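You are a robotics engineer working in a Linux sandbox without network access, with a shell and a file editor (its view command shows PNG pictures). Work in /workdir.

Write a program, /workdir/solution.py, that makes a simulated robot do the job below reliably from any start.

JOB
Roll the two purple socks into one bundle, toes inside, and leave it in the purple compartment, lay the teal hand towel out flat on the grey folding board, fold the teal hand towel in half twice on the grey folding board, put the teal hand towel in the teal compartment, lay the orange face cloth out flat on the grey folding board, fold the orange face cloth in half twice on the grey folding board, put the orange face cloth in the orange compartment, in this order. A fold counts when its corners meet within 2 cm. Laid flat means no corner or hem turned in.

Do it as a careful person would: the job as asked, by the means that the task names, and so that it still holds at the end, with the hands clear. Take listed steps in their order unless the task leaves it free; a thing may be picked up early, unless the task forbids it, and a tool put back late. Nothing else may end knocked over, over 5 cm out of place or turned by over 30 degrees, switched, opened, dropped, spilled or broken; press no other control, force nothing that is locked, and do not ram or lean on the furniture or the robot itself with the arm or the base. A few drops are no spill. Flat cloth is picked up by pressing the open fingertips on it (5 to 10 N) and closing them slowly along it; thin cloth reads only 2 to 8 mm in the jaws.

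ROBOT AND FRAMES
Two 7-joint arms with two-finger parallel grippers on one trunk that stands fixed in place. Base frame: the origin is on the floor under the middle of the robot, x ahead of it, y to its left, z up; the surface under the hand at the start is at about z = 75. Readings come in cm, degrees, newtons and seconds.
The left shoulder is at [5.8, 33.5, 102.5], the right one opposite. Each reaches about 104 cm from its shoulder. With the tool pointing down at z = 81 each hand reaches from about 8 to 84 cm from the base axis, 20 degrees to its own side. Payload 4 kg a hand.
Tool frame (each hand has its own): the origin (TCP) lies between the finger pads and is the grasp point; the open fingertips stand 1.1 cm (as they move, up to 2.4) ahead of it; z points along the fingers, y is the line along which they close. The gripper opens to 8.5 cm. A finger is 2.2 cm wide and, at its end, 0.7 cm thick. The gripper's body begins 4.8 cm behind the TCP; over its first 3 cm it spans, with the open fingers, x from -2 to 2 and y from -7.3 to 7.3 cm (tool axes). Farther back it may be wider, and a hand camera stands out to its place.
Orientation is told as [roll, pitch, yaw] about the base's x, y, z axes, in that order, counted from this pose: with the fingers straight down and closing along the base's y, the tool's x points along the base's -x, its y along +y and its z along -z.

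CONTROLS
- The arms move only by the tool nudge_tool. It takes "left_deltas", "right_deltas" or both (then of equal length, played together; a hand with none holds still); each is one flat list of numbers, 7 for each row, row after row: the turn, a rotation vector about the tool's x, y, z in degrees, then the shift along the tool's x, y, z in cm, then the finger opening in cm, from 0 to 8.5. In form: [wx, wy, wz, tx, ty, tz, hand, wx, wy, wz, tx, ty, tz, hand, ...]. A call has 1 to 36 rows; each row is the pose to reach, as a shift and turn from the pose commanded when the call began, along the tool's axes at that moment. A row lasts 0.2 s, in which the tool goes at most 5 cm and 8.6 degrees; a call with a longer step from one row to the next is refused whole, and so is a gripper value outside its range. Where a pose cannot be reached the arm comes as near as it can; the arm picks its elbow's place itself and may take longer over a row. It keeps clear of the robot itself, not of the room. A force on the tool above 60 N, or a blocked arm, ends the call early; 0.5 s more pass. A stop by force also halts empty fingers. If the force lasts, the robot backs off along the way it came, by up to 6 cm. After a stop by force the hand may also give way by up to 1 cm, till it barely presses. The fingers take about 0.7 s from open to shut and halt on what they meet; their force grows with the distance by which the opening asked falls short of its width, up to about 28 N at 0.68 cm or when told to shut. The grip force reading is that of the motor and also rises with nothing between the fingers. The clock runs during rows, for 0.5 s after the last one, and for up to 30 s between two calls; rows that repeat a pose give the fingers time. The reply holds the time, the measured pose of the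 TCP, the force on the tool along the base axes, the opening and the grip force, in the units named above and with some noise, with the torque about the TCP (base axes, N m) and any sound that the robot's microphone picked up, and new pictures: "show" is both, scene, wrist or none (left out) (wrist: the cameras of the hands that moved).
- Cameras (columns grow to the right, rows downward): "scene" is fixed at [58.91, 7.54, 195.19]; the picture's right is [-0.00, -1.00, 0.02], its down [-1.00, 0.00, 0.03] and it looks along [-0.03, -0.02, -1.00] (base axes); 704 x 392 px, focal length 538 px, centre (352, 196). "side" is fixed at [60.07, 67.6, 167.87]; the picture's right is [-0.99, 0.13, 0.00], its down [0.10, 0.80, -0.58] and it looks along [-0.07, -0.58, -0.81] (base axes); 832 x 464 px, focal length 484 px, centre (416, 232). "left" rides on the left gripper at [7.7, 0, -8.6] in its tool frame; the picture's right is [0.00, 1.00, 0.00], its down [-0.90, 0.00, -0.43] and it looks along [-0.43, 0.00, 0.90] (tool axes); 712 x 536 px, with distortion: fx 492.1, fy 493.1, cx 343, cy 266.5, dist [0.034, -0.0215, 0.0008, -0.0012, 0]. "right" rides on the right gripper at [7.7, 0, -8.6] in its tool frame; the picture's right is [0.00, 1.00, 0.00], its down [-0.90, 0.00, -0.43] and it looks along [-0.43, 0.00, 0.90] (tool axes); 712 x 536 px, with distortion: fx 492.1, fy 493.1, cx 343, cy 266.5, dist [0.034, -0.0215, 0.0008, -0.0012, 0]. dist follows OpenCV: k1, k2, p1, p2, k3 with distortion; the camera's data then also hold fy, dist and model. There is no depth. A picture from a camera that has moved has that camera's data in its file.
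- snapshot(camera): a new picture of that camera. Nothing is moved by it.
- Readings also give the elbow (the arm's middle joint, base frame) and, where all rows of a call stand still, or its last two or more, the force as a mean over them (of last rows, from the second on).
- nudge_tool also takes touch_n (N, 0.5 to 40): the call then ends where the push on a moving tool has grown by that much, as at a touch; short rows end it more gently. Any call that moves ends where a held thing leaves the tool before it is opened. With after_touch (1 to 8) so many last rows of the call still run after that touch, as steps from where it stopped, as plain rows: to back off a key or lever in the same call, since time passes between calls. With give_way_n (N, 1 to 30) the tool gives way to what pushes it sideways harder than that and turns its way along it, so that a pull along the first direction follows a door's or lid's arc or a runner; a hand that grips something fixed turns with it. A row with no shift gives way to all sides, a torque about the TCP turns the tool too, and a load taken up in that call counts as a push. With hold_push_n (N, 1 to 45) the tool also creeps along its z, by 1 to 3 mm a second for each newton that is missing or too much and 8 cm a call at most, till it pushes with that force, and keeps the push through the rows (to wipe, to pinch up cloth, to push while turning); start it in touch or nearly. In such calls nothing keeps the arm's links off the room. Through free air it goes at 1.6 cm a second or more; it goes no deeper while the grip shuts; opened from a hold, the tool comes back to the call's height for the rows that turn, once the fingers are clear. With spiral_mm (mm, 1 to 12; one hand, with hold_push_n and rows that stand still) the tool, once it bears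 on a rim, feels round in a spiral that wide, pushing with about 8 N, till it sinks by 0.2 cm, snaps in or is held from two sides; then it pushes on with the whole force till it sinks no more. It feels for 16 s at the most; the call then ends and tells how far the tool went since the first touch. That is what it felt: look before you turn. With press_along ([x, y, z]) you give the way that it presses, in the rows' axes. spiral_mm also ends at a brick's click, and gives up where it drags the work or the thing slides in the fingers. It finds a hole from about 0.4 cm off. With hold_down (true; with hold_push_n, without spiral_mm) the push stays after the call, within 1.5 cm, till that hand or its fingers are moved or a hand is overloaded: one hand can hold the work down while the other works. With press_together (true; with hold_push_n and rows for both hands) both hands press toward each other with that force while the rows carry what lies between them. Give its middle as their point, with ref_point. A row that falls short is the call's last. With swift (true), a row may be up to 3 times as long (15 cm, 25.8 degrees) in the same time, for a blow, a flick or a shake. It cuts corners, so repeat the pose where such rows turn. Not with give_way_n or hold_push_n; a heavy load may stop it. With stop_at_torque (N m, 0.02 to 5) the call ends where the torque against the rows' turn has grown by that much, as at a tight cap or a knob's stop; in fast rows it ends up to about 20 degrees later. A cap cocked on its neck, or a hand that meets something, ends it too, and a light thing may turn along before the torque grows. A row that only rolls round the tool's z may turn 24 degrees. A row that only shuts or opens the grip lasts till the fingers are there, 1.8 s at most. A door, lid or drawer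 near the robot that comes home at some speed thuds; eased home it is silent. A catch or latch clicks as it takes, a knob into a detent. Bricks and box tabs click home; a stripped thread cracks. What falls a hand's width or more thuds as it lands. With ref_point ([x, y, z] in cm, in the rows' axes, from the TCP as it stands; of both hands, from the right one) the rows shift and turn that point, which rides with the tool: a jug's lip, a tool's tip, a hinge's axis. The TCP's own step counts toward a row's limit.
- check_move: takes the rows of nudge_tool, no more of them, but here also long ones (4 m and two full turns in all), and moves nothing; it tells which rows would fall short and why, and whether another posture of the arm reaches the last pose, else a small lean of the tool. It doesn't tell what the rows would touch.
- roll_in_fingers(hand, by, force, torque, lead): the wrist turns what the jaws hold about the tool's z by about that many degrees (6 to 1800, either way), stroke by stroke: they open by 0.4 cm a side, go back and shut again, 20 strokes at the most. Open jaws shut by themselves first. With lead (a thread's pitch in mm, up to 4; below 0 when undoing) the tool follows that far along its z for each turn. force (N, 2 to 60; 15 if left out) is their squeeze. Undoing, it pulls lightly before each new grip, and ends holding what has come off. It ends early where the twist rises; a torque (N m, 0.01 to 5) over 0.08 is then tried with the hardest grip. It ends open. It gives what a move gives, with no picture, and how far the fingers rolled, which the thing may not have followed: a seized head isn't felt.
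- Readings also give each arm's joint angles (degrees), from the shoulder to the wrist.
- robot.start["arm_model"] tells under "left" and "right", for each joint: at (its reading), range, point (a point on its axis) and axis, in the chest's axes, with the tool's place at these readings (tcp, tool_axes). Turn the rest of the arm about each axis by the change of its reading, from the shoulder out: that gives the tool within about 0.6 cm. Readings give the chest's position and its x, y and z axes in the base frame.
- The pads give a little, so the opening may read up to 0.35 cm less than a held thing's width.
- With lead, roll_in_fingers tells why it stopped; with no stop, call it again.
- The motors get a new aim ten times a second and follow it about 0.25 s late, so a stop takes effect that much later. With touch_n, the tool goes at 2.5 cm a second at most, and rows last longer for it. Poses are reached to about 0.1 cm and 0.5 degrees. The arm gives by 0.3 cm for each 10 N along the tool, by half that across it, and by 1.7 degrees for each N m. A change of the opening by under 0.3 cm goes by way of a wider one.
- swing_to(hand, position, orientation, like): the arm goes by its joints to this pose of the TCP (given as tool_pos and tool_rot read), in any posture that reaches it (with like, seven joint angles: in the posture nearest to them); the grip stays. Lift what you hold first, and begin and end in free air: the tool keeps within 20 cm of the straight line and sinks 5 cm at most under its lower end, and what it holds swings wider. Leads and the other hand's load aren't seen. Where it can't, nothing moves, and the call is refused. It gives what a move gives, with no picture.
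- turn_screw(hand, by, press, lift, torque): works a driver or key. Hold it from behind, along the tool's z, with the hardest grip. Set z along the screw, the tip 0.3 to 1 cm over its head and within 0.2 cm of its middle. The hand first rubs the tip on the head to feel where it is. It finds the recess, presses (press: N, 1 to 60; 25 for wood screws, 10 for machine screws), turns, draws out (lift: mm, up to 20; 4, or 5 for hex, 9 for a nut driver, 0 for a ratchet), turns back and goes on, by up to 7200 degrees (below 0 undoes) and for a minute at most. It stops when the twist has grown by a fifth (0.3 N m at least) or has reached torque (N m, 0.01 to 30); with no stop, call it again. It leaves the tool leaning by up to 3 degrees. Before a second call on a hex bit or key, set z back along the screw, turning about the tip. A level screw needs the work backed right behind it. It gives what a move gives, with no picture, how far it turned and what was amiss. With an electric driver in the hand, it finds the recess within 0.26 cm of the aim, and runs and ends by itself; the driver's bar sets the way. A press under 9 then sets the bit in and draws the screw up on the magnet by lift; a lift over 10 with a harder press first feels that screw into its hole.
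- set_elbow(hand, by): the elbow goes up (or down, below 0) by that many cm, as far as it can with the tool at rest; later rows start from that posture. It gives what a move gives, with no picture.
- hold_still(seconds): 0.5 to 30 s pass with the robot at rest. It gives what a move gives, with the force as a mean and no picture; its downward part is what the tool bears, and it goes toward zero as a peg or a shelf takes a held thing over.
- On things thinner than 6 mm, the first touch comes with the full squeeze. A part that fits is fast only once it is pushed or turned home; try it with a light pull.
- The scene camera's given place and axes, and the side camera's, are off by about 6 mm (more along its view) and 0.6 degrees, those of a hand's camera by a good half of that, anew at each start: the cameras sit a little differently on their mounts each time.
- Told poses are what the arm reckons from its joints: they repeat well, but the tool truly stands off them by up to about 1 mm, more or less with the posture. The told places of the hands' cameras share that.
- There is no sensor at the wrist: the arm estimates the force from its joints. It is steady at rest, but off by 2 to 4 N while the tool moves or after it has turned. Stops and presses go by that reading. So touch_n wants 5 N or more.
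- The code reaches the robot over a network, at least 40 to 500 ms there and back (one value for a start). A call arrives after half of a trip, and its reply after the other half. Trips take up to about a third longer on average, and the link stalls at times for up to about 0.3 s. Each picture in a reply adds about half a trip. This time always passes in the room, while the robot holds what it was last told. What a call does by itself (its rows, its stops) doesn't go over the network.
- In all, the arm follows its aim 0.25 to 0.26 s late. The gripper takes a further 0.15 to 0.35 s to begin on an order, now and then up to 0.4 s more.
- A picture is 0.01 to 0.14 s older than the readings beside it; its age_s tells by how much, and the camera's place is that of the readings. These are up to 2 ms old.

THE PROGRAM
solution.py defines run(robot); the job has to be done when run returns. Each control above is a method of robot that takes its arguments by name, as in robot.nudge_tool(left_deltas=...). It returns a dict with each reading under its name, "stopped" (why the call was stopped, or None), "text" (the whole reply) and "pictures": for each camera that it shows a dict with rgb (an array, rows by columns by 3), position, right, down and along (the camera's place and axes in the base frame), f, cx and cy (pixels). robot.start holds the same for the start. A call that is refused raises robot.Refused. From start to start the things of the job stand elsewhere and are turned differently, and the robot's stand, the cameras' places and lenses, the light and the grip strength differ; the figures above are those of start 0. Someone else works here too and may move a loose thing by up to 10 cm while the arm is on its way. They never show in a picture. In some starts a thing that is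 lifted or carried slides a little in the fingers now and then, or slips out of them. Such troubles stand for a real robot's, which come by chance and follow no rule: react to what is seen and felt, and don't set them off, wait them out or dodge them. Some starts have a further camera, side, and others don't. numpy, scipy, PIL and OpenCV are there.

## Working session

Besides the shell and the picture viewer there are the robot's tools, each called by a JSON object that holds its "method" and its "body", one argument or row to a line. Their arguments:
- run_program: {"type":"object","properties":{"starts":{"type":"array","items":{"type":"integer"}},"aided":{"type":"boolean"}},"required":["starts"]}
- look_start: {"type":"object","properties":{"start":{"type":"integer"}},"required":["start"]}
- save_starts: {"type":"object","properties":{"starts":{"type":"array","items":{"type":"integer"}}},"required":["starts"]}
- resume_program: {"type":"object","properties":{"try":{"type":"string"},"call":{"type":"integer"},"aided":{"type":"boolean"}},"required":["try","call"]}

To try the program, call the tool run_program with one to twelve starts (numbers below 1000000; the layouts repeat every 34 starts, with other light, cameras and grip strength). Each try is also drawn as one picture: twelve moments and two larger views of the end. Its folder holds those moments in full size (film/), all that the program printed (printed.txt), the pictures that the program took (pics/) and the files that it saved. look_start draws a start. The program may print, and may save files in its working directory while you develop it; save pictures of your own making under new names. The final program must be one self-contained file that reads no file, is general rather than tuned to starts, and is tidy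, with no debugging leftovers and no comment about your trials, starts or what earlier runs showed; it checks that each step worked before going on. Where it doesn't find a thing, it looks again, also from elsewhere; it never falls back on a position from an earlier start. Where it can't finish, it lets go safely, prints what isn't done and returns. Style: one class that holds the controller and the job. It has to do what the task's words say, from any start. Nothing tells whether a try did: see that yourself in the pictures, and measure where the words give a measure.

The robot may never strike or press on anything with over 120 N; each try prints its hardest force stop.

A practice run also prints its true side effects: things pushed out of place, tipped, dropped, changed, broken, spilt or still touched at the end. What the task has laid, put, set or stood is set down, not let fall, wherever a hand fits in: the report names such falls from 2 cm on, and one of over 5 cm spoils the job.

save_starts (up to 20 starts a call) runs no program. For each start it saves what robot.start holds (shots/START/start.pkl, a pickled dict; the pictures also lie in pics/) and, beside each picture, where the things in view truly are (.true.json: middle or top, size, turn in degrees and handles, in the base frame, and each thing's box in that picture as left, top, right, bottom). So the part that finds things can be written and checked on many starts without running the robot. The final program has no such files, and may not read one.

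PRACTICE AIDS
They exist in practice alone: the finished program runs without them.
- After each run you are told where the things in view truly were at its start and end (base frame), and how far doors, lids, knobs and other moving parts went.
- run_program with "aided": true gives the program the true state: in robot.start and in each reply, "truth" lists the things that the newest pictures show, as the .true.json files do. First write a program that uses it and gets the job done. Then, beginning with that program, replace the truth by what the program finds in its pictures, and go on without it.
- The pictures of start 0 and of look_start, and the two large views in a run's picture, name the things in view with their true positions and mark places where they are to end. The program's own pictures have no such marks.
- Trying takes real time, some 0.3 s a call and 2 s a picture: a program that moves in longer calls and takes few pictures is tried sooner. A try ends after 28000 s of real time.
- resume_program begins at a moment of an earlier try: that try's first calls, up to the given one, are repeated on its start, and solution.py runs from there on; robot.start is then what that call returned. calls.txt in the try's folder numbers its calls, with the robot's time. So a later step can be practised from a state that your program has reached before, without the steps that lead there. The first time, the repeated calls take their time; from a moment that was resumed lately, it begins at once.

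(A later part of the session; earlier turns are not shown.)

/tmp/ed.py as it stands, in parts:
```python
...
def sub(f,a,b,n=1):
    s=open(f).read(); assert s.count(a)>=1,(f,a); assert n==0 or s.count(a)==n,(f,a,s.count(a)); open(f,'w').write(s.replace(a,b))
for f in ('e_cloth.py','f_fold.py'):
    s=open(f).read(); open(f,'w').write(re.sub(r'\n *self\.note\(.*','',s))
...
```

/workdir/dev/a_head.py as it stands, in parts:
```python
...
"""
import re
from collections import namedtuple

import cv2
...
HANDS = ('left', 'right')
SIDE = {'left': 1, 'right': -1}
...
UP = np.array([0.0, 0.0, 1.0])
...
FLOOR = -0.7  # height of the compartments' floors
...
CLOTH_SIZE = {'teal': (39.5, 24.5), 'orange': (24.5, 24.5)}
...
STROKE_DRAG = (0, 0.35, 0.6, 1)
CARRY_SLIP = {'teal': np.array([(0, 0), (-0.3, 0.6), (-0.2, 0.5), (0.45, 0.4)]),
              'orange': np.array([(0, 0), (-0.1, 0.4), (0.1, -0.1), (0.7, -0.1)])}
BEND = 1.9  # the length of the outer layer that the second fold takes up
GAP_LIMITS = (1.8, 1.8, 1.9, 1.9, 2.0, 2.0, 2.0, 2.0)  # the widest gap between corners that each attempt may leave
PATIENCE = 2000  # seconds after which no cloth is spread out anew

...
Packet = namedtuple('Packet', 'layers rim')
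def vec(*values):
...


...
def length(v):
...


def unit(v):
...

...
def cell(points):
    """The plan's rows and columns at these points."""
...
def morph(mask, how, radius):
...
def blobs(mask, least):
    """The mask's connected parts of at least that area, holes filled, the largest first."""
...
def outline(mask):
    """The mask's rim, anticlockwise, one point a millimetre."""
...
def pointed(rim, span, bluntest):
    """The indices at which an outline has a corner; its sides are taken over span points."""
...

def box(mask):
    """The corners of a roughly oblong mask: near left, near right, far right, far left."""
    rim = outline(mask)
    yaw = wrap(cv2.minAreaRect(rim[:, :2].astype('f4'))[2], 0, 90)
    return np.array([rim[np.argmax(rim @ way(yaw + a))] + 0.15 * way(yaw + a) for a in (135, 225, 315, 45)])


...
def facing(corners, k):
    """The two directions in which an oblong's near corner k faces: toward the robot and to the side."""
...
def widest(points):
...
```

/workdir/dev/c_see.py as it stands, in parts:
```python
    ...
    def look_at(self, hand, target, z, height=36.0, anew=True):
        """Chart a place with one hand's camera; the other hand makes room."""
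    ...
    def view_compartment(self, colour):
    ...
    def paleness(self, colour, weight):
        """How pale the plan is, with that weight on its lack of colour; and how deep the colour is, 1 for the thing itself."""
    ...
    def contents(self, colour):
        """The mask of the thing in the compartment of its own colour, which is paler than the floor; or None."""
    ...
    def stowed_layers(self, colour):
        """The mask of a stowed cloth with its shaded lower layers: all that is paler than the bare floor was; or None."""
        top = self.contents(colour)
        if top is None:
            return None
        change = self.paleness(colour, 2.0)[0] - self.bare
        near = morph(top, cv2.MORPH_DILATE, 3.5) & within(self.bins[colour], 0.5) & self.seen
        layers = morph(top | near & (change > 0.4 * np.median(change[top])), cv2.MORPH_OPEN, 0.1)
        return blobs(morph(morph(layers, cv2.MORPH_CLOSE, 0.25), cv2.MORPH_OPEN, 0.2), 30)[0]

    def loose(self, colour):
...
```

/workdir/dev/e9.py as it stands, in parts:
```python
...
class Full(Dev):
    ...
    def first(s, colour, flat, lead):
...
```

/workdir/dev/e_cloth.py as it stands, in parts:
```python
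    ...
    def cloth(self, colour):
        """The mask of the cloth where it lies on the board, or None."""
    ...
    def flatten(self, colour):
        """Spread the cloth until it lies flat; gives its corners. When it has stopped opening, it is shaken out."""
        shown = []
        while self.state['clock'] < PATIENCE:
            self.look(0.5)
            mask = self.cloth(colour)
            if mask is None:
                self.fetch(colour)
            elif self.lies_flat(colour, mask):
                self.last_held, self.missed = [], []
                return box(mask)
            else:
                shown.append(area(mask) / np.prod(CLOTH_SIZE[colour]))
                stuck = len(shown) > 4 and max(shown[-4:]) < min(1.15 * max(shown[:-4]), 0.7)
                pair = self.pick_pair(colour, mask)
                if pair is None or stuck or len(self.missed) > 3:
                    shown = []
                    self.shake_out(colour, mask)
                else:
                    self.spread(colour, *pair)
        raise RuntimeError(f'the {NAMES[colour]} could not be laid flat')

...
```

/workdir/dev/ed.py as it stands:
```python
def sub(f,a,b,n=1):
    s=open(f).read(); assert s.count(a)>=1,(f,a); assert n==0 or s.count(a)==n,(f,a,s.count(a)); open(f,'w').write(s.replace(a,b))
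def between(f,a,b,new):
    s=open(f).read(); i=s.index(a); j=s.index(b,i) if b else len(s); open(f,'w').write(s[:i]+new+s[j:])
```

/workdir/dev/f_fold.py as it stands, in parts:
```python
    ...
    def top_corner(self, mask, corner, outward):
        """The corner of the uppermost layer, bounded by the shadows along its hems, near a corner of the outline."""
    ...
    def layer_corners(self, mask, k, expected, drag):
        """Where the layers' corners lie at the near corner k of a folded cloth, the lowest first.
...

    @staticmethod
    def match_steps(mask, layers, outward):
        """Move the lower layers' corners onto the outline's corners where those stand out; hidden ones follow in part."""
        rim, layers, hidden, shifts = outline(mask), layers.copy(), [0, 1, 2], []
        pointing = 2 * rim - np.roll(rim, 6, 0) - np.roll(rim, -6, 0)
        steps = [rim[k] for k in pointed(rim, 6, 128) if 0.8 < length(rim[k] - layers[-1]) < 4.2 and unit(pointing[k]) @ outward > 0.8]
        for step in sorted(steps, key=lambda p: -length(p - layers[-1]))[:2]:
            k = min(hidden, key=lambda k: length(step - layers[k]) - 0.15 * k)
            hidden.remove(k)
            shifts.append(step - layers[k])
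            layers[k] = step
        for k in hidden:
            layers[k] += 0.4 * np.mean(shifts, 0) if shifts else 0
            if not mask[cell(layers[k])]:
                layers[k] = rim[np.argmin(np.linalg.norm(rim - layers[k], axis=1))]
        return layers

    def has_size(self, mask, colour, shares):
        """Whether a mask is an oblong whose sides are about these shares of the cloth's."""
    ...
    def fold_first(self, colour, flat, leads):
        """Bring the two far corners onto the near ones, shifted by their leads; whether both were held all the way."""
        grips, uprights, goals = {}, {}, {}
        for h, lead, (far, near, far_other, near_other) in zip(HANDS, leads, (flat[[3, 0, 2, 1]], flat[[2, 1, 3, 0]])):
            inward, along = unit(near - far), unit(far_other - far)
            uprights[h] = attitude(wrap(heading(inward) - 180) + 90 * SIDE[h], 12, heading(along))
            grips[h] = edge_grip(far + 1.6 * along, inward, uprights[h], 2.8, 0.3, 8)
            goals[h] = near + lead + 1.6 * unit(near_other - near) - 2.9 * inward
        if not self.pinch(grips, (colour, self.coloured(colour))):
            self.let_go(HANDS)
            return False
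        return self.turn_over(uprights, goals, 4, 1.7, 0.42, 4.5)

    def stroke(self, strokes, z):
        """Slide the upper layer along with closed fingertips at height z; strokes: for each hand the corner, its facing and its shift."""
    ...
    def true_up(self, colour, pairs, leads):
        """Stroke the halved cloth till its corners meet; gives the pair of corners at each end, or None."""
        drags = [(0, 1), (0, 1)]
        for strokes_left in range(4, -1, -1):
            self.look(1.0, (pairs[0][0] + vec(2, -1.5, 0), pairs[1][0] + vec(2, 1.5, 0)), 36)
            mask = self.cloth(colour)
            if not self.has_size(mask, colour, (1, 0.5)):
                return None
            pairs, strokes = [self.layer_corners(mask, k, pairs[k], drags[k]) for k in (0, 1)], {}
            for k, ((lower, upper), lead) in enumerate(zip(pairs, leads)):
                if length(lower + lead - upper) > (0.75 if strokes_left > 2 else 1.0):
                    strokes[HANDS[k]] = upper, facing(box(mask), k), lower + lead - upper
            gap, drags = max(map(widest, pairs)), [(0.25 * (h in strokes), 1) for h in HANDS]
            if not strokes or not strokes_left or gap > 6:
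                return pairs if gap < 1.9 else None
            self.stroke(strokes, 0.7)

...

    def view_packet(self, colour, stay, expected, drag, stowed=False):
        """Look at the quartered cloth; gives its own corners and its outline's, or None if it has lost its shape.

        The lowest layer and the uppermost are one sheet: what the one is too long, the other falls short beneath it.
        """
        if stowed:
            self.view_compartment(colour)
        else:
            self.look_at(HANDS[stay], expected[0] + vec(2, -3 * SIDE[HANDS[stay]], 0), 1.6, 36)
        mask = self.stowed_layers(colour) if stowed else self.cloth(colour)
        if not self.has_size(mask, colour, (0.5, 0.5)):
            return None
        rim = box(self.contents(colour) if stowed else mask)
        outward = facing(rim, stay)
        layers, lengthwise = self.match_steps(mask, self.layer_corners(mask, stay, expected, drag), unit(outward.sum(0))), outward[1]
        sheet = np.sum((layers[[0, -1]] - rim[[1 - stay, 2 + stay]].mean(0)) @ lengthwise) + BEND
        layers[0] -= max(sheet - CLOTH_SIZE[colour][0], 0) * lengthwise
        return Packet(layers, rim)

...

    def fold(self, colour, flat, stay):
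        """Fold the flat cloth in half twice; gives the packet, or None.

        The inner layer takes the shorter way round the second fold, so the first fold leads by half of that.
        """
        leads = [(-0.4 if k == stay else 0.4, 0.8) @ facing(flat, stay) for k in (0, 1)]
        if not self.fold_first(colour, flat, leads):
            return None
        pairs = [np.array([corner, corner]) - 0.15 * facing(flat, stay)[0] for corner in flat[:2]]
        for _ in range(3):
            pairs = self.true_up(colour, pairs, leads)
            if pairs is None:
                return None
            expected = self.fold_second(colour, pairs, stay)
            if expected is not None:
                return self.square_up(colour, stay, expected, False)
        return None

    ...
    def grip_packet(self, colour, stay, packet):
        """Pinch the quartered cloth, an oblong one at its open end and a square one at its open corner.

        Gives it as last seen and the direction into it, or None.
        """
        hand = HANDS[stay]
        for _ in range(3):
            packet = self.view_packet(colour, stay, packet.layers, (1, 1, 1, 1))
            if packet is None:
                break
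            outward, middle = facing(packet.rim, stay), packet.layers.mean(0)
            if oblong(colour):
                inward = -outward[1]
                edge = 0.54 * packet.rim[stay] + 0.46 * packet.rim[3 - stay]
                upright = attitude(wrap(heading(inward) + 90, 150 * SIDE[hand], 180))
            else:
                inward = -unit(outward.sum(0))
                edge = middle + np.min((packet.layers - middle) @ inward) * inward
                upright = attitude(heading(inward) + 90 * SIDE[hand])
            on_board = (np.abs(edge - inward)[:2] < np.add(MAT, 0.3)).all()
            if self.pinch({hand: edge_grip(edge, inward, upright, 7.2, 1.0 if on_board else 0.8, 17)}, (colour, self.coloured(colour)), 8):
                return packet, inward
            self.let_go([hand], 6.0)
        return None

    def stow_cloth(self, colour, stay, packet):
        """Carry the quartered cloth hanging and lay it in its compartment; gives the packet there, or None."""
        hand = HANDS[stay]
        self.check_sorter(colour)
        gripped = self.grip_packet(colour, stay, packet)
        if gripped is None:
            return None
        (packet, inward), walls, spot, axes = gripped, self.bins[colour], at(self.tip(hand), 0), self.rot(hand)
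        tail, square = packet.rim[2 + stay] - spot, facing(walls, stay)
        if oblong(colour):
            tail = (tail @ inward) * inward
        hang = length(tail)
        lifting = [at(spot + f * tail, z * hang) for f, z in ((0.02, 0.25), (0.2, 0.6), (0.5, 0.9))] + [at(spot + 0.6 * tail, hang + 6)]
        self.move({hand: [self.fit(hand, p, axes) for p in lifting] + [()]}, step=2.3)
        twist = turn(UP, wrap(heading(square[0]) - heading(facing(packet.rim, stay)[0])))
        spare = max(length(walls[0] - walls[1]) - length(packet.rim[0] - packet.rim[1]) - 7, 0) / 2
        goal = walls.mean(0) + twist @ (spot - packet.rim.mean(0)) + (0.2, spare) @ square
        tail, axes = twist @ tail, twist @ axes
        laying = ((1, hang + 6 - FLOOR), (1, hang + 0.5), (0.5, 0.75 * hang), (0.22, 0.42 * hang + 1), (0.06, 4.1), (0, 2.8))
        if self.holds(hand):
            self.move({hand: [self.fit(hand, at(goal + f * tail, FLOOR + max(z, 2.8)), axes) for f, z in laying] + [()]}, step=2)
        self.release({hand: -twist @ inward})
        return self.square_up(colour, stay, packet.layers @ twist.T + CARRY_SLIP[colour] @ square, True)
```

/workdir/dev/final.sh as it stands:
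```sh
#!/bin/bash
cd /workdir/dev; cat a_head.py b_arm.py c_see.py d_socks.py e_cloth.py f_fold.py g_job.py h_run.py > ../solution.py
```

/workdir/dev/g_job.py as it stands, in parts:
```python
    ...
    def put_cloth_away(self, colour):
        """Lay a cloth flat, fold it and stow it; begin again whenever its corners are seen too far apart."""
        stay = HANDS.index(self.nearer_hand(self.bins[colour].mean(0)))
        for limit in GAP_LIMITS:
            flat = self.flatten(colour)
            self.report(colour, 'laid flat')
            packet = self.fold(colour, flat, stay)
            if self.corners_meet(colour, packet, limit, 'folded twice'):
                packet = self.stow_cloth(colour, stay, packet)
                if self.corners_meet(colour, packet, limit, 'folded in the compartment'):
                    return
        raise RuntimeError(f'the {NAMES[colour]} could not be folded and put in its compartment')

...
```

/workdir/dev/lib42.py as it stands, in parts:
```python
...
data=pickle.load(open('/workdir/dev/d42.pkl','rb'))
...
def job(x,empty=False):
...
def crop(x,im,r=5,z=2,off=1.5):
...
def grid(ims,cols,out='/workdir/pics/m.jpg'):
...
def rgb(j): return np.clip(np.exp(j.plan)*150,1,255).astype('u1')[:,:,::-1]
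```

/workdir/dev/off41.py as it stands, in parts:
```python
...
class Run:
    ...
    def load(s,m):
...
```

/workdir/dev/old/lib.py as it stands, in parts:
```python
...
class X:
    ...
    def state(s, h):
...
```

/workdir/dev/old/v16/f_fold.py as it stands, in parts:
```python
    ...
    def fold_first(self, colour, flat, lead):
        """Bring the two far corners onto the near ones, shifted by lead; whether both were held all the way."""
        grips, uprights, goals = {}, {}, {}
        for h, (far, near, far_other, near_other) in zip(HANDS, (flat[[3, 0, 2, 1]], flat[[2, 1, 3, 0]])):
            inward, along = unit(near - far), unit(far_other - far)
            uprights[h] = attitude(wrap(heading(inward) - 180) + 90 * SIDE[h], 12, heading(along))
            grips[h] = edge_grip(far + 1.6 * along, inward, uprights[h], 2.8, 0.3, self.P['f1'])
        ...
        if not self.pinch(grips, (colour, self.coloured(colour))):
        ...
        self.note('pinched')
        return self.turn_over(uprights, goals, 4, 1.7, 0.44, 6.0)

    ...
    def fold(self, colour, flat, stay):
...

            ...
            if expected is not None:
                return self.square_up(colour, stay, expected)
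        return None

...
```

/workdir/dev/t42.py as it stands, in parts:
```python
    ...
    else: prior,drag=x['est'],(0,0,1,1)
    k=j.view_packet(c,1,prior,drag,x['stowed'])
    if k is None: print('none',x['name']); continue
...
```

View /workdir/pics/m.jpg

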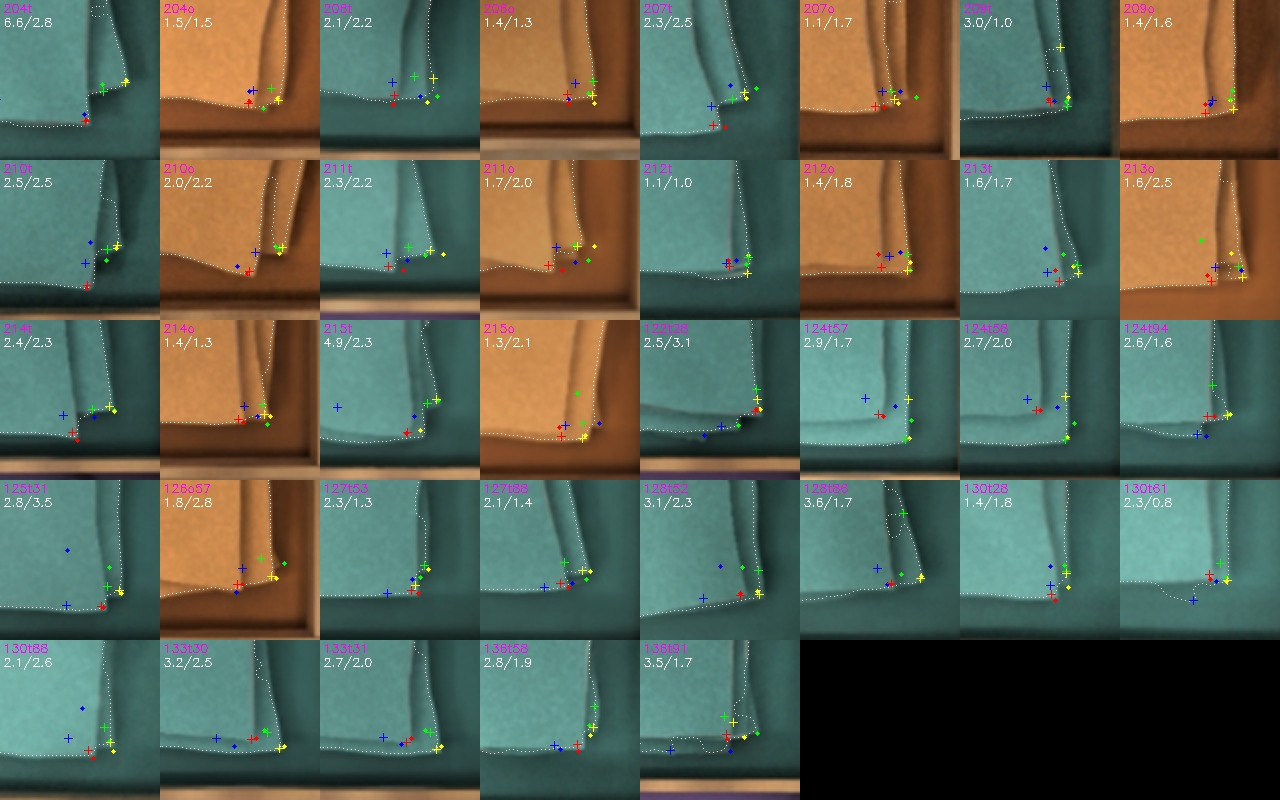

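```bash
cd /workdir/dev; cat > /tmp/e2.py <<'EOF'
exec(open('/tmp/ed.py').read().split("for f in ('e_cloth")[0])
sub('f_fold.py','''        pointing = 2 * rim - np.roll(rim, 6, 0) - np.roll(rim, -6, 0)
        steps = [rim[k] for k in pointed(rim, 6, 128) if 0.8 < length(rim[k] - layers[-1]) < 4.2 and unit(pointing[k]) @ outward > 0.8]
''','''        steps = [p for p in rim[pointed(rim, 6, 128)] if 0.8 < length(p - layers[-1]) < 4.2]
        steps = [p for p in steps if not any(q.min() > -0.15 and 0.9 < q.max() < 4 for q in (rim - p) @ outward.T)]
''',1)
sub('f_fold.py','drag), unit(outward.sum(0))), outward[1]','drag), outward), outward[1]',1)
EOF
python3 /tmp/e2.py; sh final.sh
cat > t43.py <<'EOF'
from lib42 import *
import itertools,os
from multiprocessing import Pool
F=np.array([[-1,0,0],[0,-1,0.]]); g=lambda c:S.widest(c*[1,1,0])
def prep(i):
    x=data[i]; j=job(x); c=x['colour']
    if x['stowed']: j.bare=job(x,True).paleness(c,2.0)[0]
    m=j.stowed_layers(c) if x['stowed'] else j.cloth(c)
    if not j.has_size(m,c,(.5,.5)): return None
    rim=S.outline(m); bx=S.box(m); out=S.facing(bx,1); d=S.unit(out.sum(0)); corner=rim[np.argmax(rim@d)]
    top=j.top_corner(m,corner,d)
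    steps=[p for p in rim[S.pointed(rim,6,128)] if .8<S.length(p-top)<4.2]
    steps=[p for p in steps if not any(q.min()>-.15 and .9<q.max()<4 for q in (rim-p)@out.T)]
    return dict(rim=rim,bx=bx,tb=S.box(j.contents(c)) if x['stowed'] else bx,out=out,corner=corner,top=top,steps=steps,m=np.packbits(m))
if __name__=='__main__':
    P=Pool(min(os.cpu_count(),8)).map(prep,range(len(data))); pickle.dump(P,open('d43.pkl','wb'))
    for x,p in zip(data,P):
        if p and x['stowed']:
            t=x['true']; o=p['out']; rel=((t-t[3])*[1,1,0])@o.T
            sh=np.sum((t[[0,3]]*[1,1,0]-p['tb'][[0,3]].mean(0))@o[1]); 
            print(x['name'],x.get('stow'),'gap %.1f'%g(t),'top %.1f'%((p['top']-p['tb'][[0,3]].mean(0))@o[1]),'sheet %.1f'%sh,'true',' '.join('(%.1f,%.1f)'%tuple(r) for r in rel[:3]),'steps',' '.join('(%.1f,%.1f)'%tuple((s-p['top'])@o.T) for s in p['steps']),'cor (%.1f,%.1f)'%tuple((p['corner']-p['top'])@o.T))
EOF
time python3 t43.py
```

```text
204t None gap 2.8 top 21.1 sheet 42.1 true (-0.3,-0.1) (-1.7,0.8) (-1.8,2.0) steps (-1.7,2.0) cor (-1.6,2.0)
204o None gap 1.5 top 11.0 sheet 22.2 true (-0.5,-0.0) (0.3,0.7) (-0.2,1.4) steps (-0.3,1.5) cor (-0.3,1.5)
206t None gap 2.2 top 18.5 sheet 38.2 true (-0.5,1.3) (-0.6,2.2) (-0.2,1.7) steps  cor (-0.3,1.8)
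206o None gap 1.3 top 10.7 sheet 21.4 true (-0.2,0.0) (-0.5,1.0) (0.0,1.3) steps (0.1,1.3) cor (0.1,1.3)
207t None gap 2.5 top 18.5 sheet 38.5 true (-2.1,0.4) (-1.9,1.7) (-1.4,1.1) steps (-1.7,1.6) cor (0.0,0.2)
207o None gap 1.7 top 10.5 sheet 22.7 true (-0.8,0.9) (-0.4,1.6) (-0.2,0.7) steps (-0.3,1.0) cor (-0.3,1.0)
209t None gap 1.0 top 18.0 sheet 36.2 true (0.1,0.3) (0.2,0.9) (-0.0,1.0) steps (0.3,0.9) cor (0.3,0.9)
209o None gap 1.6 top 11.1 sheet 22.4 true (-0.0,0.3) (-0.7,1.4) (-0.2,1.3) steps (-0.2,1.4) cor (-0.2,1.4)
210t None gap 2.5 top 18.5 sheet 37.0 true (-2.3,0.1) (-1.5,1.0) (-2.1,1.4) steps (-2.1,1.4) cor (0.0,0.2)
210o None gap 2.2 top 10.8 sheet 20.9 true (-0.3,-0.5) (-1.6,1.3) (-1.2,1.5) steps (-1.3,1.4) cor (-1.4,1.6)
211t None gap 2.2 top 18.6 sheet 39.0 true (-0.5,0.2) (-0.7,1.1) (-0.9,2.0) steps (-0.9,2.1) cor (-0.8,2.0)
211o None gap 2.0 top 10.2 sheet 22.4 true (-0.4,0.7) (-0.5,1.3) (-1.2,1.7) steps  cor (-0.8,1.4)
212t None gap 1.0 top 18.5 sheet 37.2 true (0.0,0.4) (0.2,0.9) (-0.2,1.0) steps (0.3,0.9) cor (0.3,0.9)
212o None gap 1.8 top 10.7 sheet 22.4 true (-0.1,1.1) (0.8,1.5) (0.4,1.6) steps (0.2,1.3) cor (0.2,1.3)
213t None gap 1.7 top 19.0 sheet 37.4 true (-1.1,-0.4) (-0.8,0.5) (-0.1,0.9) steps (-0.3,1.0) cor (-0.3,1.0)
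213o None gap 2.5 top 11.1 sheet 23.5 true (-0.2,1.7) (-1.7,-0.2) (-1.1,1.3) steps (-0.2,1.0) (-0.2,1.6) cor (-0.2,1.6)
214t None gap 2.3 top 18.8 sheet 38.9 true (-1.2,0.8) (-1.6,1.8) (-1.5,1.8) steps (-1.5,1.8) cor (-1.5,1.8)
214o None gap 1.3 top 11.0 sheet 23.3 true (-0.3,0.7) (0.1,1.2) (-0.3,1.3) steps (-0.3,1.3) cor (-0.3,1.3)
215t None gap 2.3 top 20.7 sheet 41.7 true (-0.9,0.3) (-1.5,1.4) (-0.1,0.7) steps (-1.5,1.3) cor (0.3,0.8)
215o None gap 2.1 top 11.0 sheet 23.6 true (-0.4,2.0) (-1.8,0.8) (0.2,1.3) steps (-0.0,1.1) cor (-0.1,1.2)
122t28 middle gap 3.1 top 19.6 sheet 36.8 true (1.5,-2.5) (0.9,-0.9) (-0.0,0.2) steps (0.9,-1.1) cor (0.1,0.1)
122t64 corner gap 1.3 top 18.3 sheet 36.8 true (-0.2,0.1) (-0.2,0.6) (0.0,1.3) steps (0.1,1.3) cor (0.1,1.3)
122t65 corner gap 1.4 top 18.2 sheet 36.7 true (0.5,-0.1) (0.5,0.4) (0.4,1.3) steps (0.5,1.4) cor (0.5,1.4)
122t92 middle gap 2.7 top 18.7 sheet 37.4 true (-1.1,-0.3) (-1.3,0.5) (-1.8,2.0) steps (-1.7,2.0) cor (-1.6,1.9)
122t93 middle gap 2.6 top 18.2 sheet 36.1 true (0.4,-0.4) (-0.1,0.4) (-0.8,1.9) steps (-0.7,1.8) cor (-0.7,1.8)
122t94 middle gap 2.9 top 17.2 sheet 36.0 true (-0.7,1.1) (-0.8,1.3) (-1.6,2.5) steps (-1.4,2.7) cor (-1.3,2.6)
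122t95 middle gap 2.7 top 18.0 sheet 36.4 true (0.7,0.0) (0.2,0.6) (-1.0,2.2) steps (-0.9,2.2) cor (-0.8,2.1)
124t29 corner gap 3.4 top 20.0 sheet 38.5 true (-1.8,-2.4) (-1.5,-0.1) (-1.0,0.9) steps (-1.0,1.0) cor (0.0,0.1)
124t57 middle gap 1.7 top 19.1 sheet 39.3 true (-0.5,0.6) (0.2,1.4) (1.1,1.3) steps (1.2,1.4) cor (1.3,1.3)
124t58 middle gap 2.0 top 18.9 sheet 38.9 true (-0.1,0.9) (0.7,1.7) (1.4,1.4) steps (1.4,1.4) cor (1.4,1.4)
124t94 middle gap 1.6 top 18.7 sheet 37.6 true (1.0,-0.4) (-0.1,0.7) (-0.1,0.8) steps (0.9,-0.6) (-0.0,1.0) cor (0.0,0.9)
125t31 corner gap 3.5 top 19.7 sheet 37.5 true (-2.8,-2.0) (-2.0,0.2) (-0.7,0.9) steps (-0.8,0.9) cor (0.0,0.1)
125t62 middle gap 1.4 top 19.0 sheet 38.4 true (0.6,0.6) (0.1,1.4) (0.2,1.3) steps (0.1,1.3) cor (0.1,1.3)
126o26 corner gap 1.5 top 10.7 sheet 22.6 true (-0.8,0.5) (-0.7,1.3) (-0.1,1.3) steps (-0.3,1.4) cor (-0.3,1.4)
126o57 middle gap 2.8 top 10.0 sheet 20.2 true (0.4,-0.3) (-0.9,2.2) (-0.2,1.7) steps (-0.3,1.7) cor (-0.3,1.7)
126o86 corner gap 1.3 top 9.8 sheet 20.8 true (-0.5,0.7) (-0.1,1.1) (-0.2,1.3) steps (-0.1,1.4) cor (-0.1,1.4)
127t26 middle gap 1.4 top 18.5 sheet 37.9 true (-0.8,0.4) (-0.6,1.1) (-0.2,1.4) steps (-0.1,1.3) cor (-0.1,1.3)
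127t53 corner gap 1.3 top 19.4 sheet 39.2 true (-0.7,-0.3) (-0.8,0.1) (-1.2,0.5) steps  cor (0.0,0.1)
127t88 middle gap 1.4 top 19.1 sheet 39.2 true (-0.2,0.2) (-0.4,0.9) (-0.8,1.1) steps (-0.6,1.2) cor (-0.7,1.2)
128t28 middle gap 1.4 top 18.4 sheet 37.1 true (-0.4,0.4) (-0.4,1.2) (-0.6,1.3) steps  cor (-0.1,1.1)
128t52 corner gap 2.3 top 19.7 sheet 38.6 true (-1.5,-0.8) (-1.3,0.2) (-0.0,0.9) steps (0.0,1.0) cor (0.1,0.9)
128t86 middle gap 1.7 top 19.1 sheet 38.0 true (-0.0,-0.2) (-0.5,0.5) (-0.3,1.5) steps (-0.2,1.5) cor (-0.1,1.4)
128t113 corner gap 2.1 top 18.7 sheet 36.8 true (-1.8,-0.4) (-0.6,0.2) (-1.0,1.6) steps (-0.9,1.7) cor (-0.8,1.6)
130t28 corner gap 1.8 top 18.6 sheet 37.3 true (-1.7,-0.4) (-1.8,0.3) (-0.7,0.6) steps  cor (-0.0,0.2)
130t29 corner gap 1.2 top 18.8 sheet 37.3 true (-1.0,-0.5) (-1.1,0.2) (-0.2,0.4) steps  cor (0.0,0.1)
130t61 middle gap 0.8 top 18.9 sheet 38.2 true (0.1,0.3) (-0.1,0.8) (0.1,0.8) steps (1.3,-0.8) (0.3,0.9) cor (0.3,0.9)
130t88 corner gap 2.6 top 19.2 sheet 38.3 true (-2.5,-0.7) (-0.9,0.7) (-0.5,1.0) steps (-0.5,1.1) cor (-0.5,1.1)
131o29 corner gap 1.8 top 10.9 sheet 22.3 true (-1.3,0.5) (0.1,1.5) (0.1,1.6) steps (-0.1,1.6) cor (-0.1,1.6)
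131o56 middle gap 2.0 top 10.9 sheet 21.7 true (1.1,0.1) (0.2,1.9) (-0.1,1.3) steps (1.0,-0.1) (0.2,1.8) cor (0.3,1.7)
131o84 corner gap 1.7 top 11.0 sheet 22.4 true (-0.8,0.4) (-0.8,1.0) (-0.5,1.6) steps (-0.5,1.6) cor (-0.5,1.6)
132o48 corner gap 1.9 top 9.4 sheet 20.0 true (-0.2,1.0) (-1.0,1.7) (-1.0,1.7) steps (-0.8,1.6) cor (-0.8,1.6)
132o75 middle gap 2.6 top 9.6 sheet 21.3 true (-0.5,1.5) (-0.6,2.6) (-0.2,1.5) steps (-0.6,2.5) cor (-0.6,2.5)
133t30 middle gap 2.5 top 19.7 sheet 38.8 true (0.4,-1.1) (-0.4,0.4) (0.4,1.4) steps (0.4,1.4) cor (0.4,1.4)
133t31 middle gap 2.0 top 19.1 sheet 38.3 true (0.3,-0.5) (-0.4,0.7) (0.3,1.5) steps (0.3,1.5) cor (0.3,1.5)
133t58 corner gap 1.3 top 18.7 sheet 37.6 true (0.4,-0.0) (-0.1,1.1) (-0.7,0.7) steps (0.2,0.9) cor (0.2,0.9)
136t27 middle gap 2.3 top 18.7 sheet 37.3 true (1.8,-0.1) (0.9,1.4) (0.9,2.1) steps (1.9,-0.3) (1.0,2.1) cor (1.0,2.0)
136t58 corner gap 1.9 top 19.3 sheet 37.9 true (-0.1,-0.9) (-1.3,0.4) (-0.8,0.5) steps  cor (0.1,0.2)
136t91 middle gap 1.7 top 18.9 sheet 38.0 true (0.6,0.1) (-0.4,1.5) (-0.1,0.8) steps (0.9,-0.9) (-0.5,1.4) cor (-0.2,1.3)
real	0m19.024s
user	0m33.701s
sys	0m1.426s
```

```bash
cd /workdir/dev; cat > t44.py <<'EOF'
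from lib42 import *
P=pickle.load(open('d43.pkl','rb')); g=lambda c:S.widest(c*[1,1,0]); ims=[]
for x,p in zip(data,P):
    if p and x['stowed'] and x['name'] in('204t','215t','213o','215o','207o','206t'):
        j=job(x); im,Q=crop(x,rgb(j),14,1,11)
        for q in p['rim'][::3]: cv2.circle(im,Q(q),0,(255,255,255),-1)
        for q in p['tb']: cv2.drawMarker(im,Q(q),(0,0,255),0,8,1)
        ims.append(cv2.resize(im,(420,420)))
grid(ims,3)
for shares in ([(0.7,0.25),(1,0.85)],[(0.75,0.3),(1.1,1.1)]):
  res={}
  for x,p in zip(data,P):
    if not(p and x['stowed']) or x.get('stow')=='corner' and x['colour']=='teal': continue
    o=p['out']; rel=[(s-p['top'])@o.T for s in p['steps']+[p['corner']]]
    outer=max(rel,key=lambda r:r[1]); L=np.array([outer*shares[0],outer*shares[1],outer,(0,0)])
    for r in rel:
        if np.linalg.norm(r-outer)>.6 and np.linalg.norm(r)>.6: L[0]=r
    tl=(p['top']-p['tb'][[0,3]].mean(0))@o[1]
    L[0,1]-=np.clip(.65*(2*tl+L[0,1]+1.9-S.CLOTH_SIZE[x['colour']][0]),0,2)
    res.setdefault(x['colour'],[]).append((S.widest(L),g(x['true'])))
  for c,v in res.items():
    v.sort(); print(c,'r %.2f'%np.corrcoef(v,rowvar=False)[0,1],' '.join('%.1f/%.1f'%a for a in v))
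EOF
python3 t44.py
```

```text
Traceback (most recent call last):
  File "/workdir/dev/t44.py", line 5, in <module>
    j=job(x); im,Q=crop(x,rgb(j),14,1,11)
                   ~~~~^^^^^^^^^^^^^^^^^^
  File "/workdir/dev/lib42.py", line 13, in crop
    im=cv2.resize(np.ascontiguousarray(im[i-r*10:i+r*10,j-r*10:j+r*10]),None,fx=z,fy=z,interpolation=cv2.INTER_CUBIC)
cv2.error: OpenCV(4.12.0) /io/opencv/modules/imgproc/src/resize.cpp:4208: error: (-215:Assertion failed) !ssize.empty() in function 'resize'
```

View /workdir/pics/m.jpg

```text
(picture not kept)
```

```bash
cd /workdir/dev; python3 - <<'EOF'
s=open('t44.py').read()
s=s.replace("im,Q=crop(x,rgb(j),14,1,11)","im=np.ascontiguousarray(rgb(j)); Q=lambda q:tuple(int(k) for k in S.cell(q)[::-1])")
s=s.replace("ims.append(cv2.resize(im,(420,420)))","a,b=Q(p['tb'].mean(0)); ims.append(cv2.resize(np.pad(im,((150,150),(150,150),(0,0)))[b+40:b+260,a:a+300],(420,308)))")
open('t44.py','w').write(s)
EOF
python3 t44.py
```

```text
teal r 0.71 0.9/1.0 0.9/1.0 1.1/1.4 1.2/1.7 1.3/1.4 1.4/1.4 1.5/1.4 1.7/1.7 1.8/3.1 1.8/1.6 1.8/2.0 1.8/2.2 1.8/1.7 2.0/2.6 2.0/2.0 2.0/0.8 2.3/2.2 2.3/2.3 2.3/2.5 2.4/2.7 2.4/2.5 2.5/2.5 2.5/2.3 2.6/2.7 2.7/1.7 3.1/2.3 3.1/2.9 3.5/2.8
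orange r 0.57 1.0/1.7 1.2/2.1 1.3/1.3 1.3/1.8 1.3/1.3 1.4/1.6 1.4/1.5 1.4/1.3 1.5/1.5 1.6/2.0 1.6/1.8 1.6/2.5 1.7/1.7 1.7/2.8 1.8/1.9 2.0/2.0 2.1/2.2 2.6/2.6
teal r 0.72 1.0/1.0 1.0/1.0 1.2/1.4 1.3/1.7 1.4/1.4 1.5/1.4 1.6/1.4 1.8/3.1 1.9/1.7 1.9/1.6 1.9/2.0 2.0/2.2 2.0/1.7 2.1/0.8 2.2/2.6 2.2/2.0 2.5/2.2 2.5/2.5 2.6/2.3 2.6/2.5 2.6/2.7 2.7/2.3 2.7/2.5 2.9/2.7 2.9/1.7 3.2/2.3 3.4/2.9 3.7/2.8
orange r 0.58 1.1/1.7 1.3/2.1 1.4/1.3 1.4/1.8 1.4/1.3 1.5/1.6 1.5/1.5 1.6/1.3 1.7/1.5 1.7/2.0 1.7/1.8 1.7/2.5 1.9/1.7 1.9/2.8 2.0/1.9 2.2/2.0 2.3/2.2 2.8/2.6
```

View /workdir/pics/m.jpg

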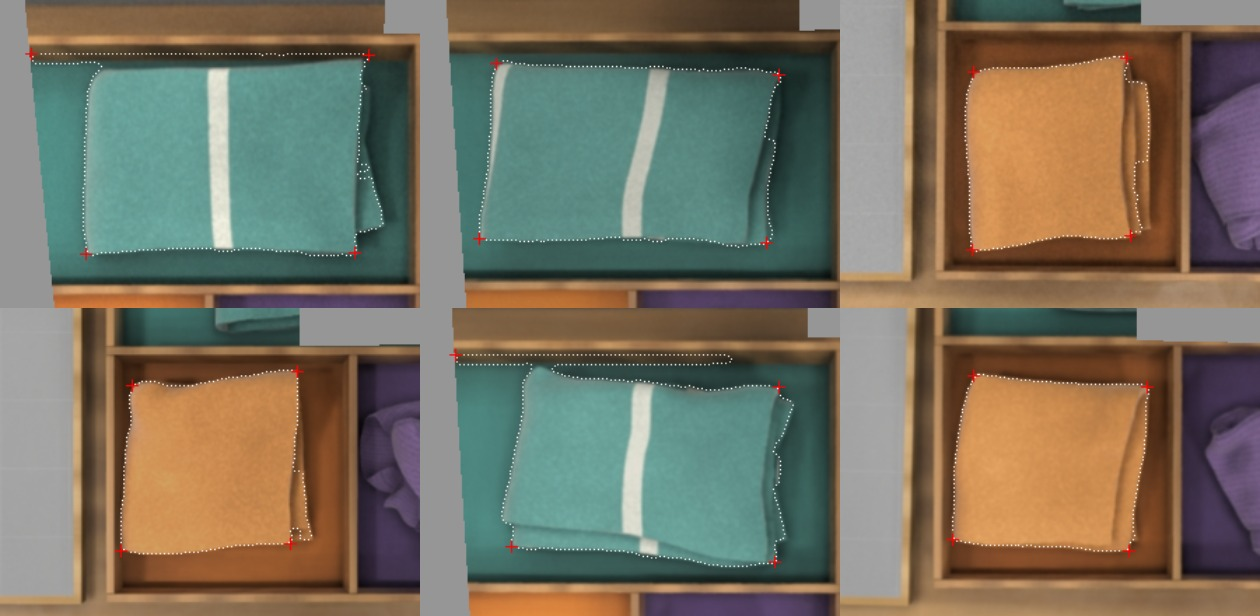

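```bash
cd /workdir/dev; cat > /tmp/e3.py <<'EOF'
exec(open('/tmp/ed.py').read().split("for f in ('e_cloth")[0])
sub('c_see.py','''        change = self.paleness(colour, 2.0)[0] - self.bare
''','''        top, change = morph(top, cv2.MORPH_OPEN, 0.7), self.paleness(colour, 2.0)[0] - self.bare
''',1)
sub('c_see.py','change > 0.4 * np.median','change > 0.35 * np.median',1)
sub('c_see.py','''        return blobs(morph(morph(layers, cv2.MORPH_CLOSE, 0.25), cv2.MORPH_OPEN, 0.2), 30)[0]
''','''        return next(iter(blobs(morph(morph(layers, cv2.MORPH_CLOSE, 0.25), cv2.MORPH_OPEN, 0.2), 30)), None)
''',1)
sub('a_head.py','''def box(mask):''','''def steps(rim, top, outward):
    """The outermost corners of a folded cloth's outline that stand off the corner of its top layer, the farthest first."""
    near = sorted((p for p in rim[pointed(rim, 6, 128)] if 0.8 < length(p - top) < 4.2), key=lambda p: -length(p - top))
    return [p for p in near if not any(q.min() > -0.15 and 0.9 < q.max() < 4 for q in (rim - p) @ outward.T)]


def box(mask):''',1)
sub('f_fold.py','''        steps = [p for p in rim[pointed(rim, 6, 128)] if 0.8 < length(p - layers[-1]) < 4.2]
        steps = [p for p in steps if not any(q.min() > -0.15 and 0.9 < q.max() < 4 for q in (rim - p) @ outward.T)]
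        for step in sorted(steps, key=lambda p: -length(p - layers[-1]))[:2]:
''','''        for step in steps(rim, layers[-1], outward)[:2]:
''',1)
sub('f_fold.py','''    @staticmethod
    def match_steps''','''    def fanned_corners(self, mask, outward):
        """Where the layers' corners lie after a carry: they fan out from the uppermost to the step farthest to the side."""
        rim, diagonal = outline(mask), unit(outward.sum(0))
        corner = rim[np.argmax(rim @ diagonal)]
        top = self.top_corner(mask, corner, diagonal)
        outer = max([corner, *steps(rim, top, outward)], key=lambda p: p @ outward[1])
        return top + (outward @ (outer - top) * FAN) @ outward

    @staticmethod
    def match_steps''',1)
s=open('f_fold.py').read()
a=s.index('    def view_packet'); b=s.index('    def fold(self')
s=s[:a]+'''    def view_packet(self, colour, stay, expected=None, drag=(1, 1, 1, 1)):
        """Look at the quartered cloth, on the board where its corners are expected or else in its compartment.

        Gives its own corners and its outline's, or None if it has lost its shape.
        The lowest layer and the uppermost are one sheet: what the one is too long, the other falls short beneath it.
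        """
        stowed = expected is None
        if stowed:
            self.view_compartment(colour)
        else:
            self.look_at(HANDS[stay], expected[0] + vec(2, -3 * SIDE[HANDS[stay]], 0), 1.6, 36)
        mask = self.stowed_layers(colour) if stowed else self.cloth(colour)
        if not self.has_size(mask, colour, (0.5, 0.5)):
            return None
        rim = box(mask)
        outward = facing(rim, stay)
        layers = self.fanned_corners(mask, outward) if stowed else self.layer_corners(mask, stay, expected, drag)
        layers = self.match_steps(mask, layers, outward)
        sheet = np.sum((layers[[0, -1]] - rim[[1 - stay, 2 + stay]].mean(0)) @ outward[1]) + BEND
        layers[0] -= np.clip(0.7 * (sheet - CLOTH_SIZE[colour][0]), 0, 2.5) * outward[1]
        return Packet(layers, rim)

    def square_up(self, colour, stay, expected=None):
        """Stroke the quartered cloth for as long as that brings its corners closer, now and after the carry; gives it, or None."""
        shifts = [vec(u, v, 0) for u in np.arange(-3, 3.1, 0.2) for v in np.arange(-3, 3.1, 0.2)]
        stowed, drag = expected is None, (0, 0, 1, 1)

        def gap(shift):
            layers = packet.layers + np.outer(STROKE_DRAG, shift)
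            return max(widest(layers), 0 if stowed else widest(layers + CARRY_SLIP[colour] @ outward))

        for strokes_left in (3, 2, 1, 0):
            packet = self.view_packet(colour, stay, expected, drag)
            if packet is None:
                return None
            expected, drag, outward = None if stowed else packet.layers, STROKE_DRAG, facing(packet.rim, stay)
            shift = min(shifts, key=lambda s: gap(s) + 0.1 * length(s))
            if not strokes_left or not 1.45 < gap(0 * UP) < 5 or gap(shift) > gap(0 * UP) - 0.25:
                return packet
            self.stroke({HANDS[stay]: (packet.layers[-1], outward, shift)}, 1.55 + FLOOR * stowed)

'''+s[b:]
open('f_fold.py','w').write(s)
sub('f_fold.py','self.square_up(colour, stay, expected, False)','self.square_up(colour, stay, expected)',1)
sub('f_fold.py','self.square_up(colour, stay, packet.layers @ twist.T + CARRY_SLIP[colour] @ square, True)','self.square_up(colour, stay)',1)
sub('f_fold.py','self.view_packet(colour, stay, packet.layers, (1, 1, 1, 1))','self.view_packet(colour, stay, packet.layers)',1)
sub('f_fold.py','4, 1.7, 0.42, 4.5)','4, 1.7, 0.44, 6.0)',1)
sub('f_fold.py','[(-0.4 if k == stay else 0.4, 0.8) @ facing','[((-0.25, 0.9) if k == stay else (0.55, 1.05)) @ facing',1)
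sub('f_fold.py','''                if length(lower + lead - upper) > (0.75 if strokes_left > 2 else 1.0):''','''                if length(lower + lead - upper) > (0.75 if strokes_left > 2 else 1.0) or length(upper - lower) > 1.75:''',1)
sub('a_head.py','''BEND = 1.9''','''# How far each layer lies, toward the robot and to the side, on the way from the top's corner to the outermost one.
FAN = np.array([(0.75, 0.3), (1, 0.85), (1, 1), (0, 0)])
BEND = 1.9''',1)
sub('a_head.py','''GAP_LIMITS = (1.8, 1.8, 1.9, 1.9, 2.0, 2.0, 2.0, 2.0)  # the widest gap between corners that each attempt may leave
PATIENCE = 2000  # seconds after which no cloth is spread out anew''','''GAP_LIMITS = (1.6, 1.6, 1.65, 1.7, 1.7, 1.8, 1.8, 1.9, 1.9, 2.0)  # the widest gap between corners that each attempt may leave
PATIENCE = 6500  # seconds of real time after which no cloth is spread out anew''',1)
sub('a_head.py','import re\n','import re\nimport time\n',1)
sub('e_cloth.py',"while self.state['clock'] < PATIENCE:","while time.time() < self.deadline:",1)
sub('g_job.py',"packet, limit, 'folded twice')","packet, min(limit + 0.25, 2.0), 'folded twice')",1)
EOF
python3 /tmp/e3.py; grep -n "def __init__" -A14 b_arm.py; grep -n "steps" *_*.py | grep -v "^t_" | grep "^[a-h]_"
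sed -i "s/k=j.view_packet(c,1,prior,drag,x\['stowed'\])/k=j.view_packet(c,1,None if x['stowed'] else prior,drag)/" t42.py
```

```text
4:    def __init__(self, robot):
5-        self.robot = robot
6-        self.state = dict(robot.start)
7-        self.grip = {hand: OPEN for hand in HANDS}
8-        self.origin, self.axes = np.zeros(3), np.eye(3)
9-        self.mount = {hand: np.zeros(6) for hand in HANDS}
10-        self.white = {}
11-        self.bins, self.bare = {}, None
12-        self.last_held, self.missed = [], []
13-        self.alarmed = False
14-
15-    # Arms
16-
17-    def pos(self, hand):
18-        return self.axes.T @ (vec(*self.state[hand + '_tool_pos']) - self.origin)
a_head.py:170:def steps(rim, top, outward):
f_fold.py:36:        outer = max([corner, *steps(rim, top, outward)], key=lambda p: p @ outward[1])
f_fold.py:40:    def match_steps(mask, layers, outward):
f_fold.py:43:        for step in steps(rim, layers[-1], outward)[:2]:
f_fold.py:174:        layers = self.match_steps(mask, layers, outward)
```

```bash
cd /workdir/dev; python3 - <<'EOF'
exec(open('/tmp/ed.py').read().split("for f in ('e_cloth")[0])
sub('b_arm.py','''        self.alarmed = False

    # Arms''','''        self.alarmed = False
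        self.deadline = time.time() + PATIENCE

    # Arms''',1)
EOF
sh final.sh; (timeout 100 python3 -u t_fake5.py 2 > /tmp/fake.txt 2>&1 &) ; python3 t42.py all; cat /tmp/fake.txt | tail -20; awk 'length>140' ../solution.py; python3 -m pyflakes ../solution.py
```

```text
('teal', True) r 0.50 bias [-0.27 -0.06 -0.3  -0.29 -0.14 -0.06] sd [0.88 0.53 0.66 0.6  0.43 0.51]
  0.1/1.2c 0.2/1.8c 0.8/1.9c 0.9/1.0 0.9/1.3c 1.0/1.3c 1.0/1.0 1.1/1.4m 1.3/1.3c 1.3/3.1m 1.3/1.4m 1.4/1.7 1.4/1.4m 1.5/1.4c 1.5/1.7m 1.6/1.4m 1.6/2.6c 1.6/2.2 1.7/1.7m 1.7/1.6m 1.9/2.0m 1.9/2.1c 2.0/2.6m 2.0/2.0m 2.0/3.5c 2.1/1.7m 2.2/2.3c 2.2/2.3 2.3/2.2 2.3/2.5 2.4/2.7m 2.4/2.3 2.5/2.5m 2.6/2.5 2.6/2.3m 2.6/3.4c 2.7/2.7m 2.8/2.8 3.0/2.9m 3.6/0.8m
('orange', True) r 0.35 bias [-0.13  0.19 -0.1   0.03  0.14 -0.11] sd [0.44 0.63 0.77 0.51 0.63 0.3 ]
  1.2/2.1 1.3/1.3 1.3/1.3 1.3/1.8 1.4/1.5c 1.4/1.3c 1.4/1.6 1.5/1.5 1.6/1.8c 1.6/2.5 1.6/2.0 1.7/1.7c 1.7/2.8m 1.8/1.9c 2.1/2.2 2.1/2.0m 2.5/2.6m 3.0/1.7
('teal', False) r 0.92 bias [0.09 0.36 0.5  0.09 0.2  0.23] sd [0.33 0.22 0.44 0.47 0.48 0.42]
  0.8/1.1 0.9/1.1 0.9/1.0 0.9/1.1 0.9/1.0 1.0/1.1 1.0/1.0 1.0/0.7 1.0/0.7 1.0/0.9 1.1/1.2 1.1/1.2 1.1/1.2 1.1/1.2 1.1/1.2 1.1/1.2 1.1/1.2 1.1/1.4 1.1/1.4 1.2/1.1 1.2/0.9 1.2/1.0 1.2/1.4 1.3/1.4 1.3/1.0 1.3/1.0 1.3/1.0 1.3/0.7 1.4/1.4 1.4/1.2 1.4/1.5 1.4/1.5 1.5/1.6 1.5/1.7 1.6/1.6 1.6/1.8 1.6/1.5 1.6/1.8 1.7/1.5 1.7/1.6 1.7/2.0 1.8/1.9 1.8/1.9 1.8/2.0 1.8/1.9 1.9/1.7 1.9/1.7 1.9/1.9 2.0/1.9 2.0/1.9 2.0/2.4 2.0/2.2 2.1/2.2 2.2/1.5 2.2/2.4 2.2/1.3 2.2/2.4 2.3/2.3 2.4/2.1 2.5/2.5 2.5/2.6 2.5/2.5 2.6/2.7 2.6/2.9 2.6/2.7 3.6/3.5
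('orange', False) r 0.89 bias [-0.07  0.31 -0.01 -0.08  0.55  0.17] sd [0.27 0.38 0.77 0.4  1.04 0.34]
  1.1/1.7 1.2/1.7 1.3/1.5 1.3/1.5 1.4/1.5 1.4/1.5 1.5/1.6 1.5/1.6 1.6/1.7 1.6/1.5 1.6/1.7 1.6/1.4 1.7/1.4 1.7/1.4 1.7/1.4 1.7/1.5 1.7/1.9 1.9/1.5 2.1/1.6 2.9/2.6 3.0/3.2 3.5/3.9
   52 s, purple socks: laid on each other
   81 s, purple socks: rolled up
  105 s, purple socks: in the compartment
  133 s, teal hand towel: laid flat
  206 s, teal hand towel: folded twice, corners 0.24 cm apart
  241 s, teal hand towel: folded in the compartment, corners 0.43 cm apart
  267 s, orange face cloth: laid flat
  338 s, orange face cloth: folded twice, corners 0.29 cm apart
  368 s, orange face cloth: folded in the compartment, corners 0.13 cm apart
370.2000000000004
python3.13: No module named pyflakes
```

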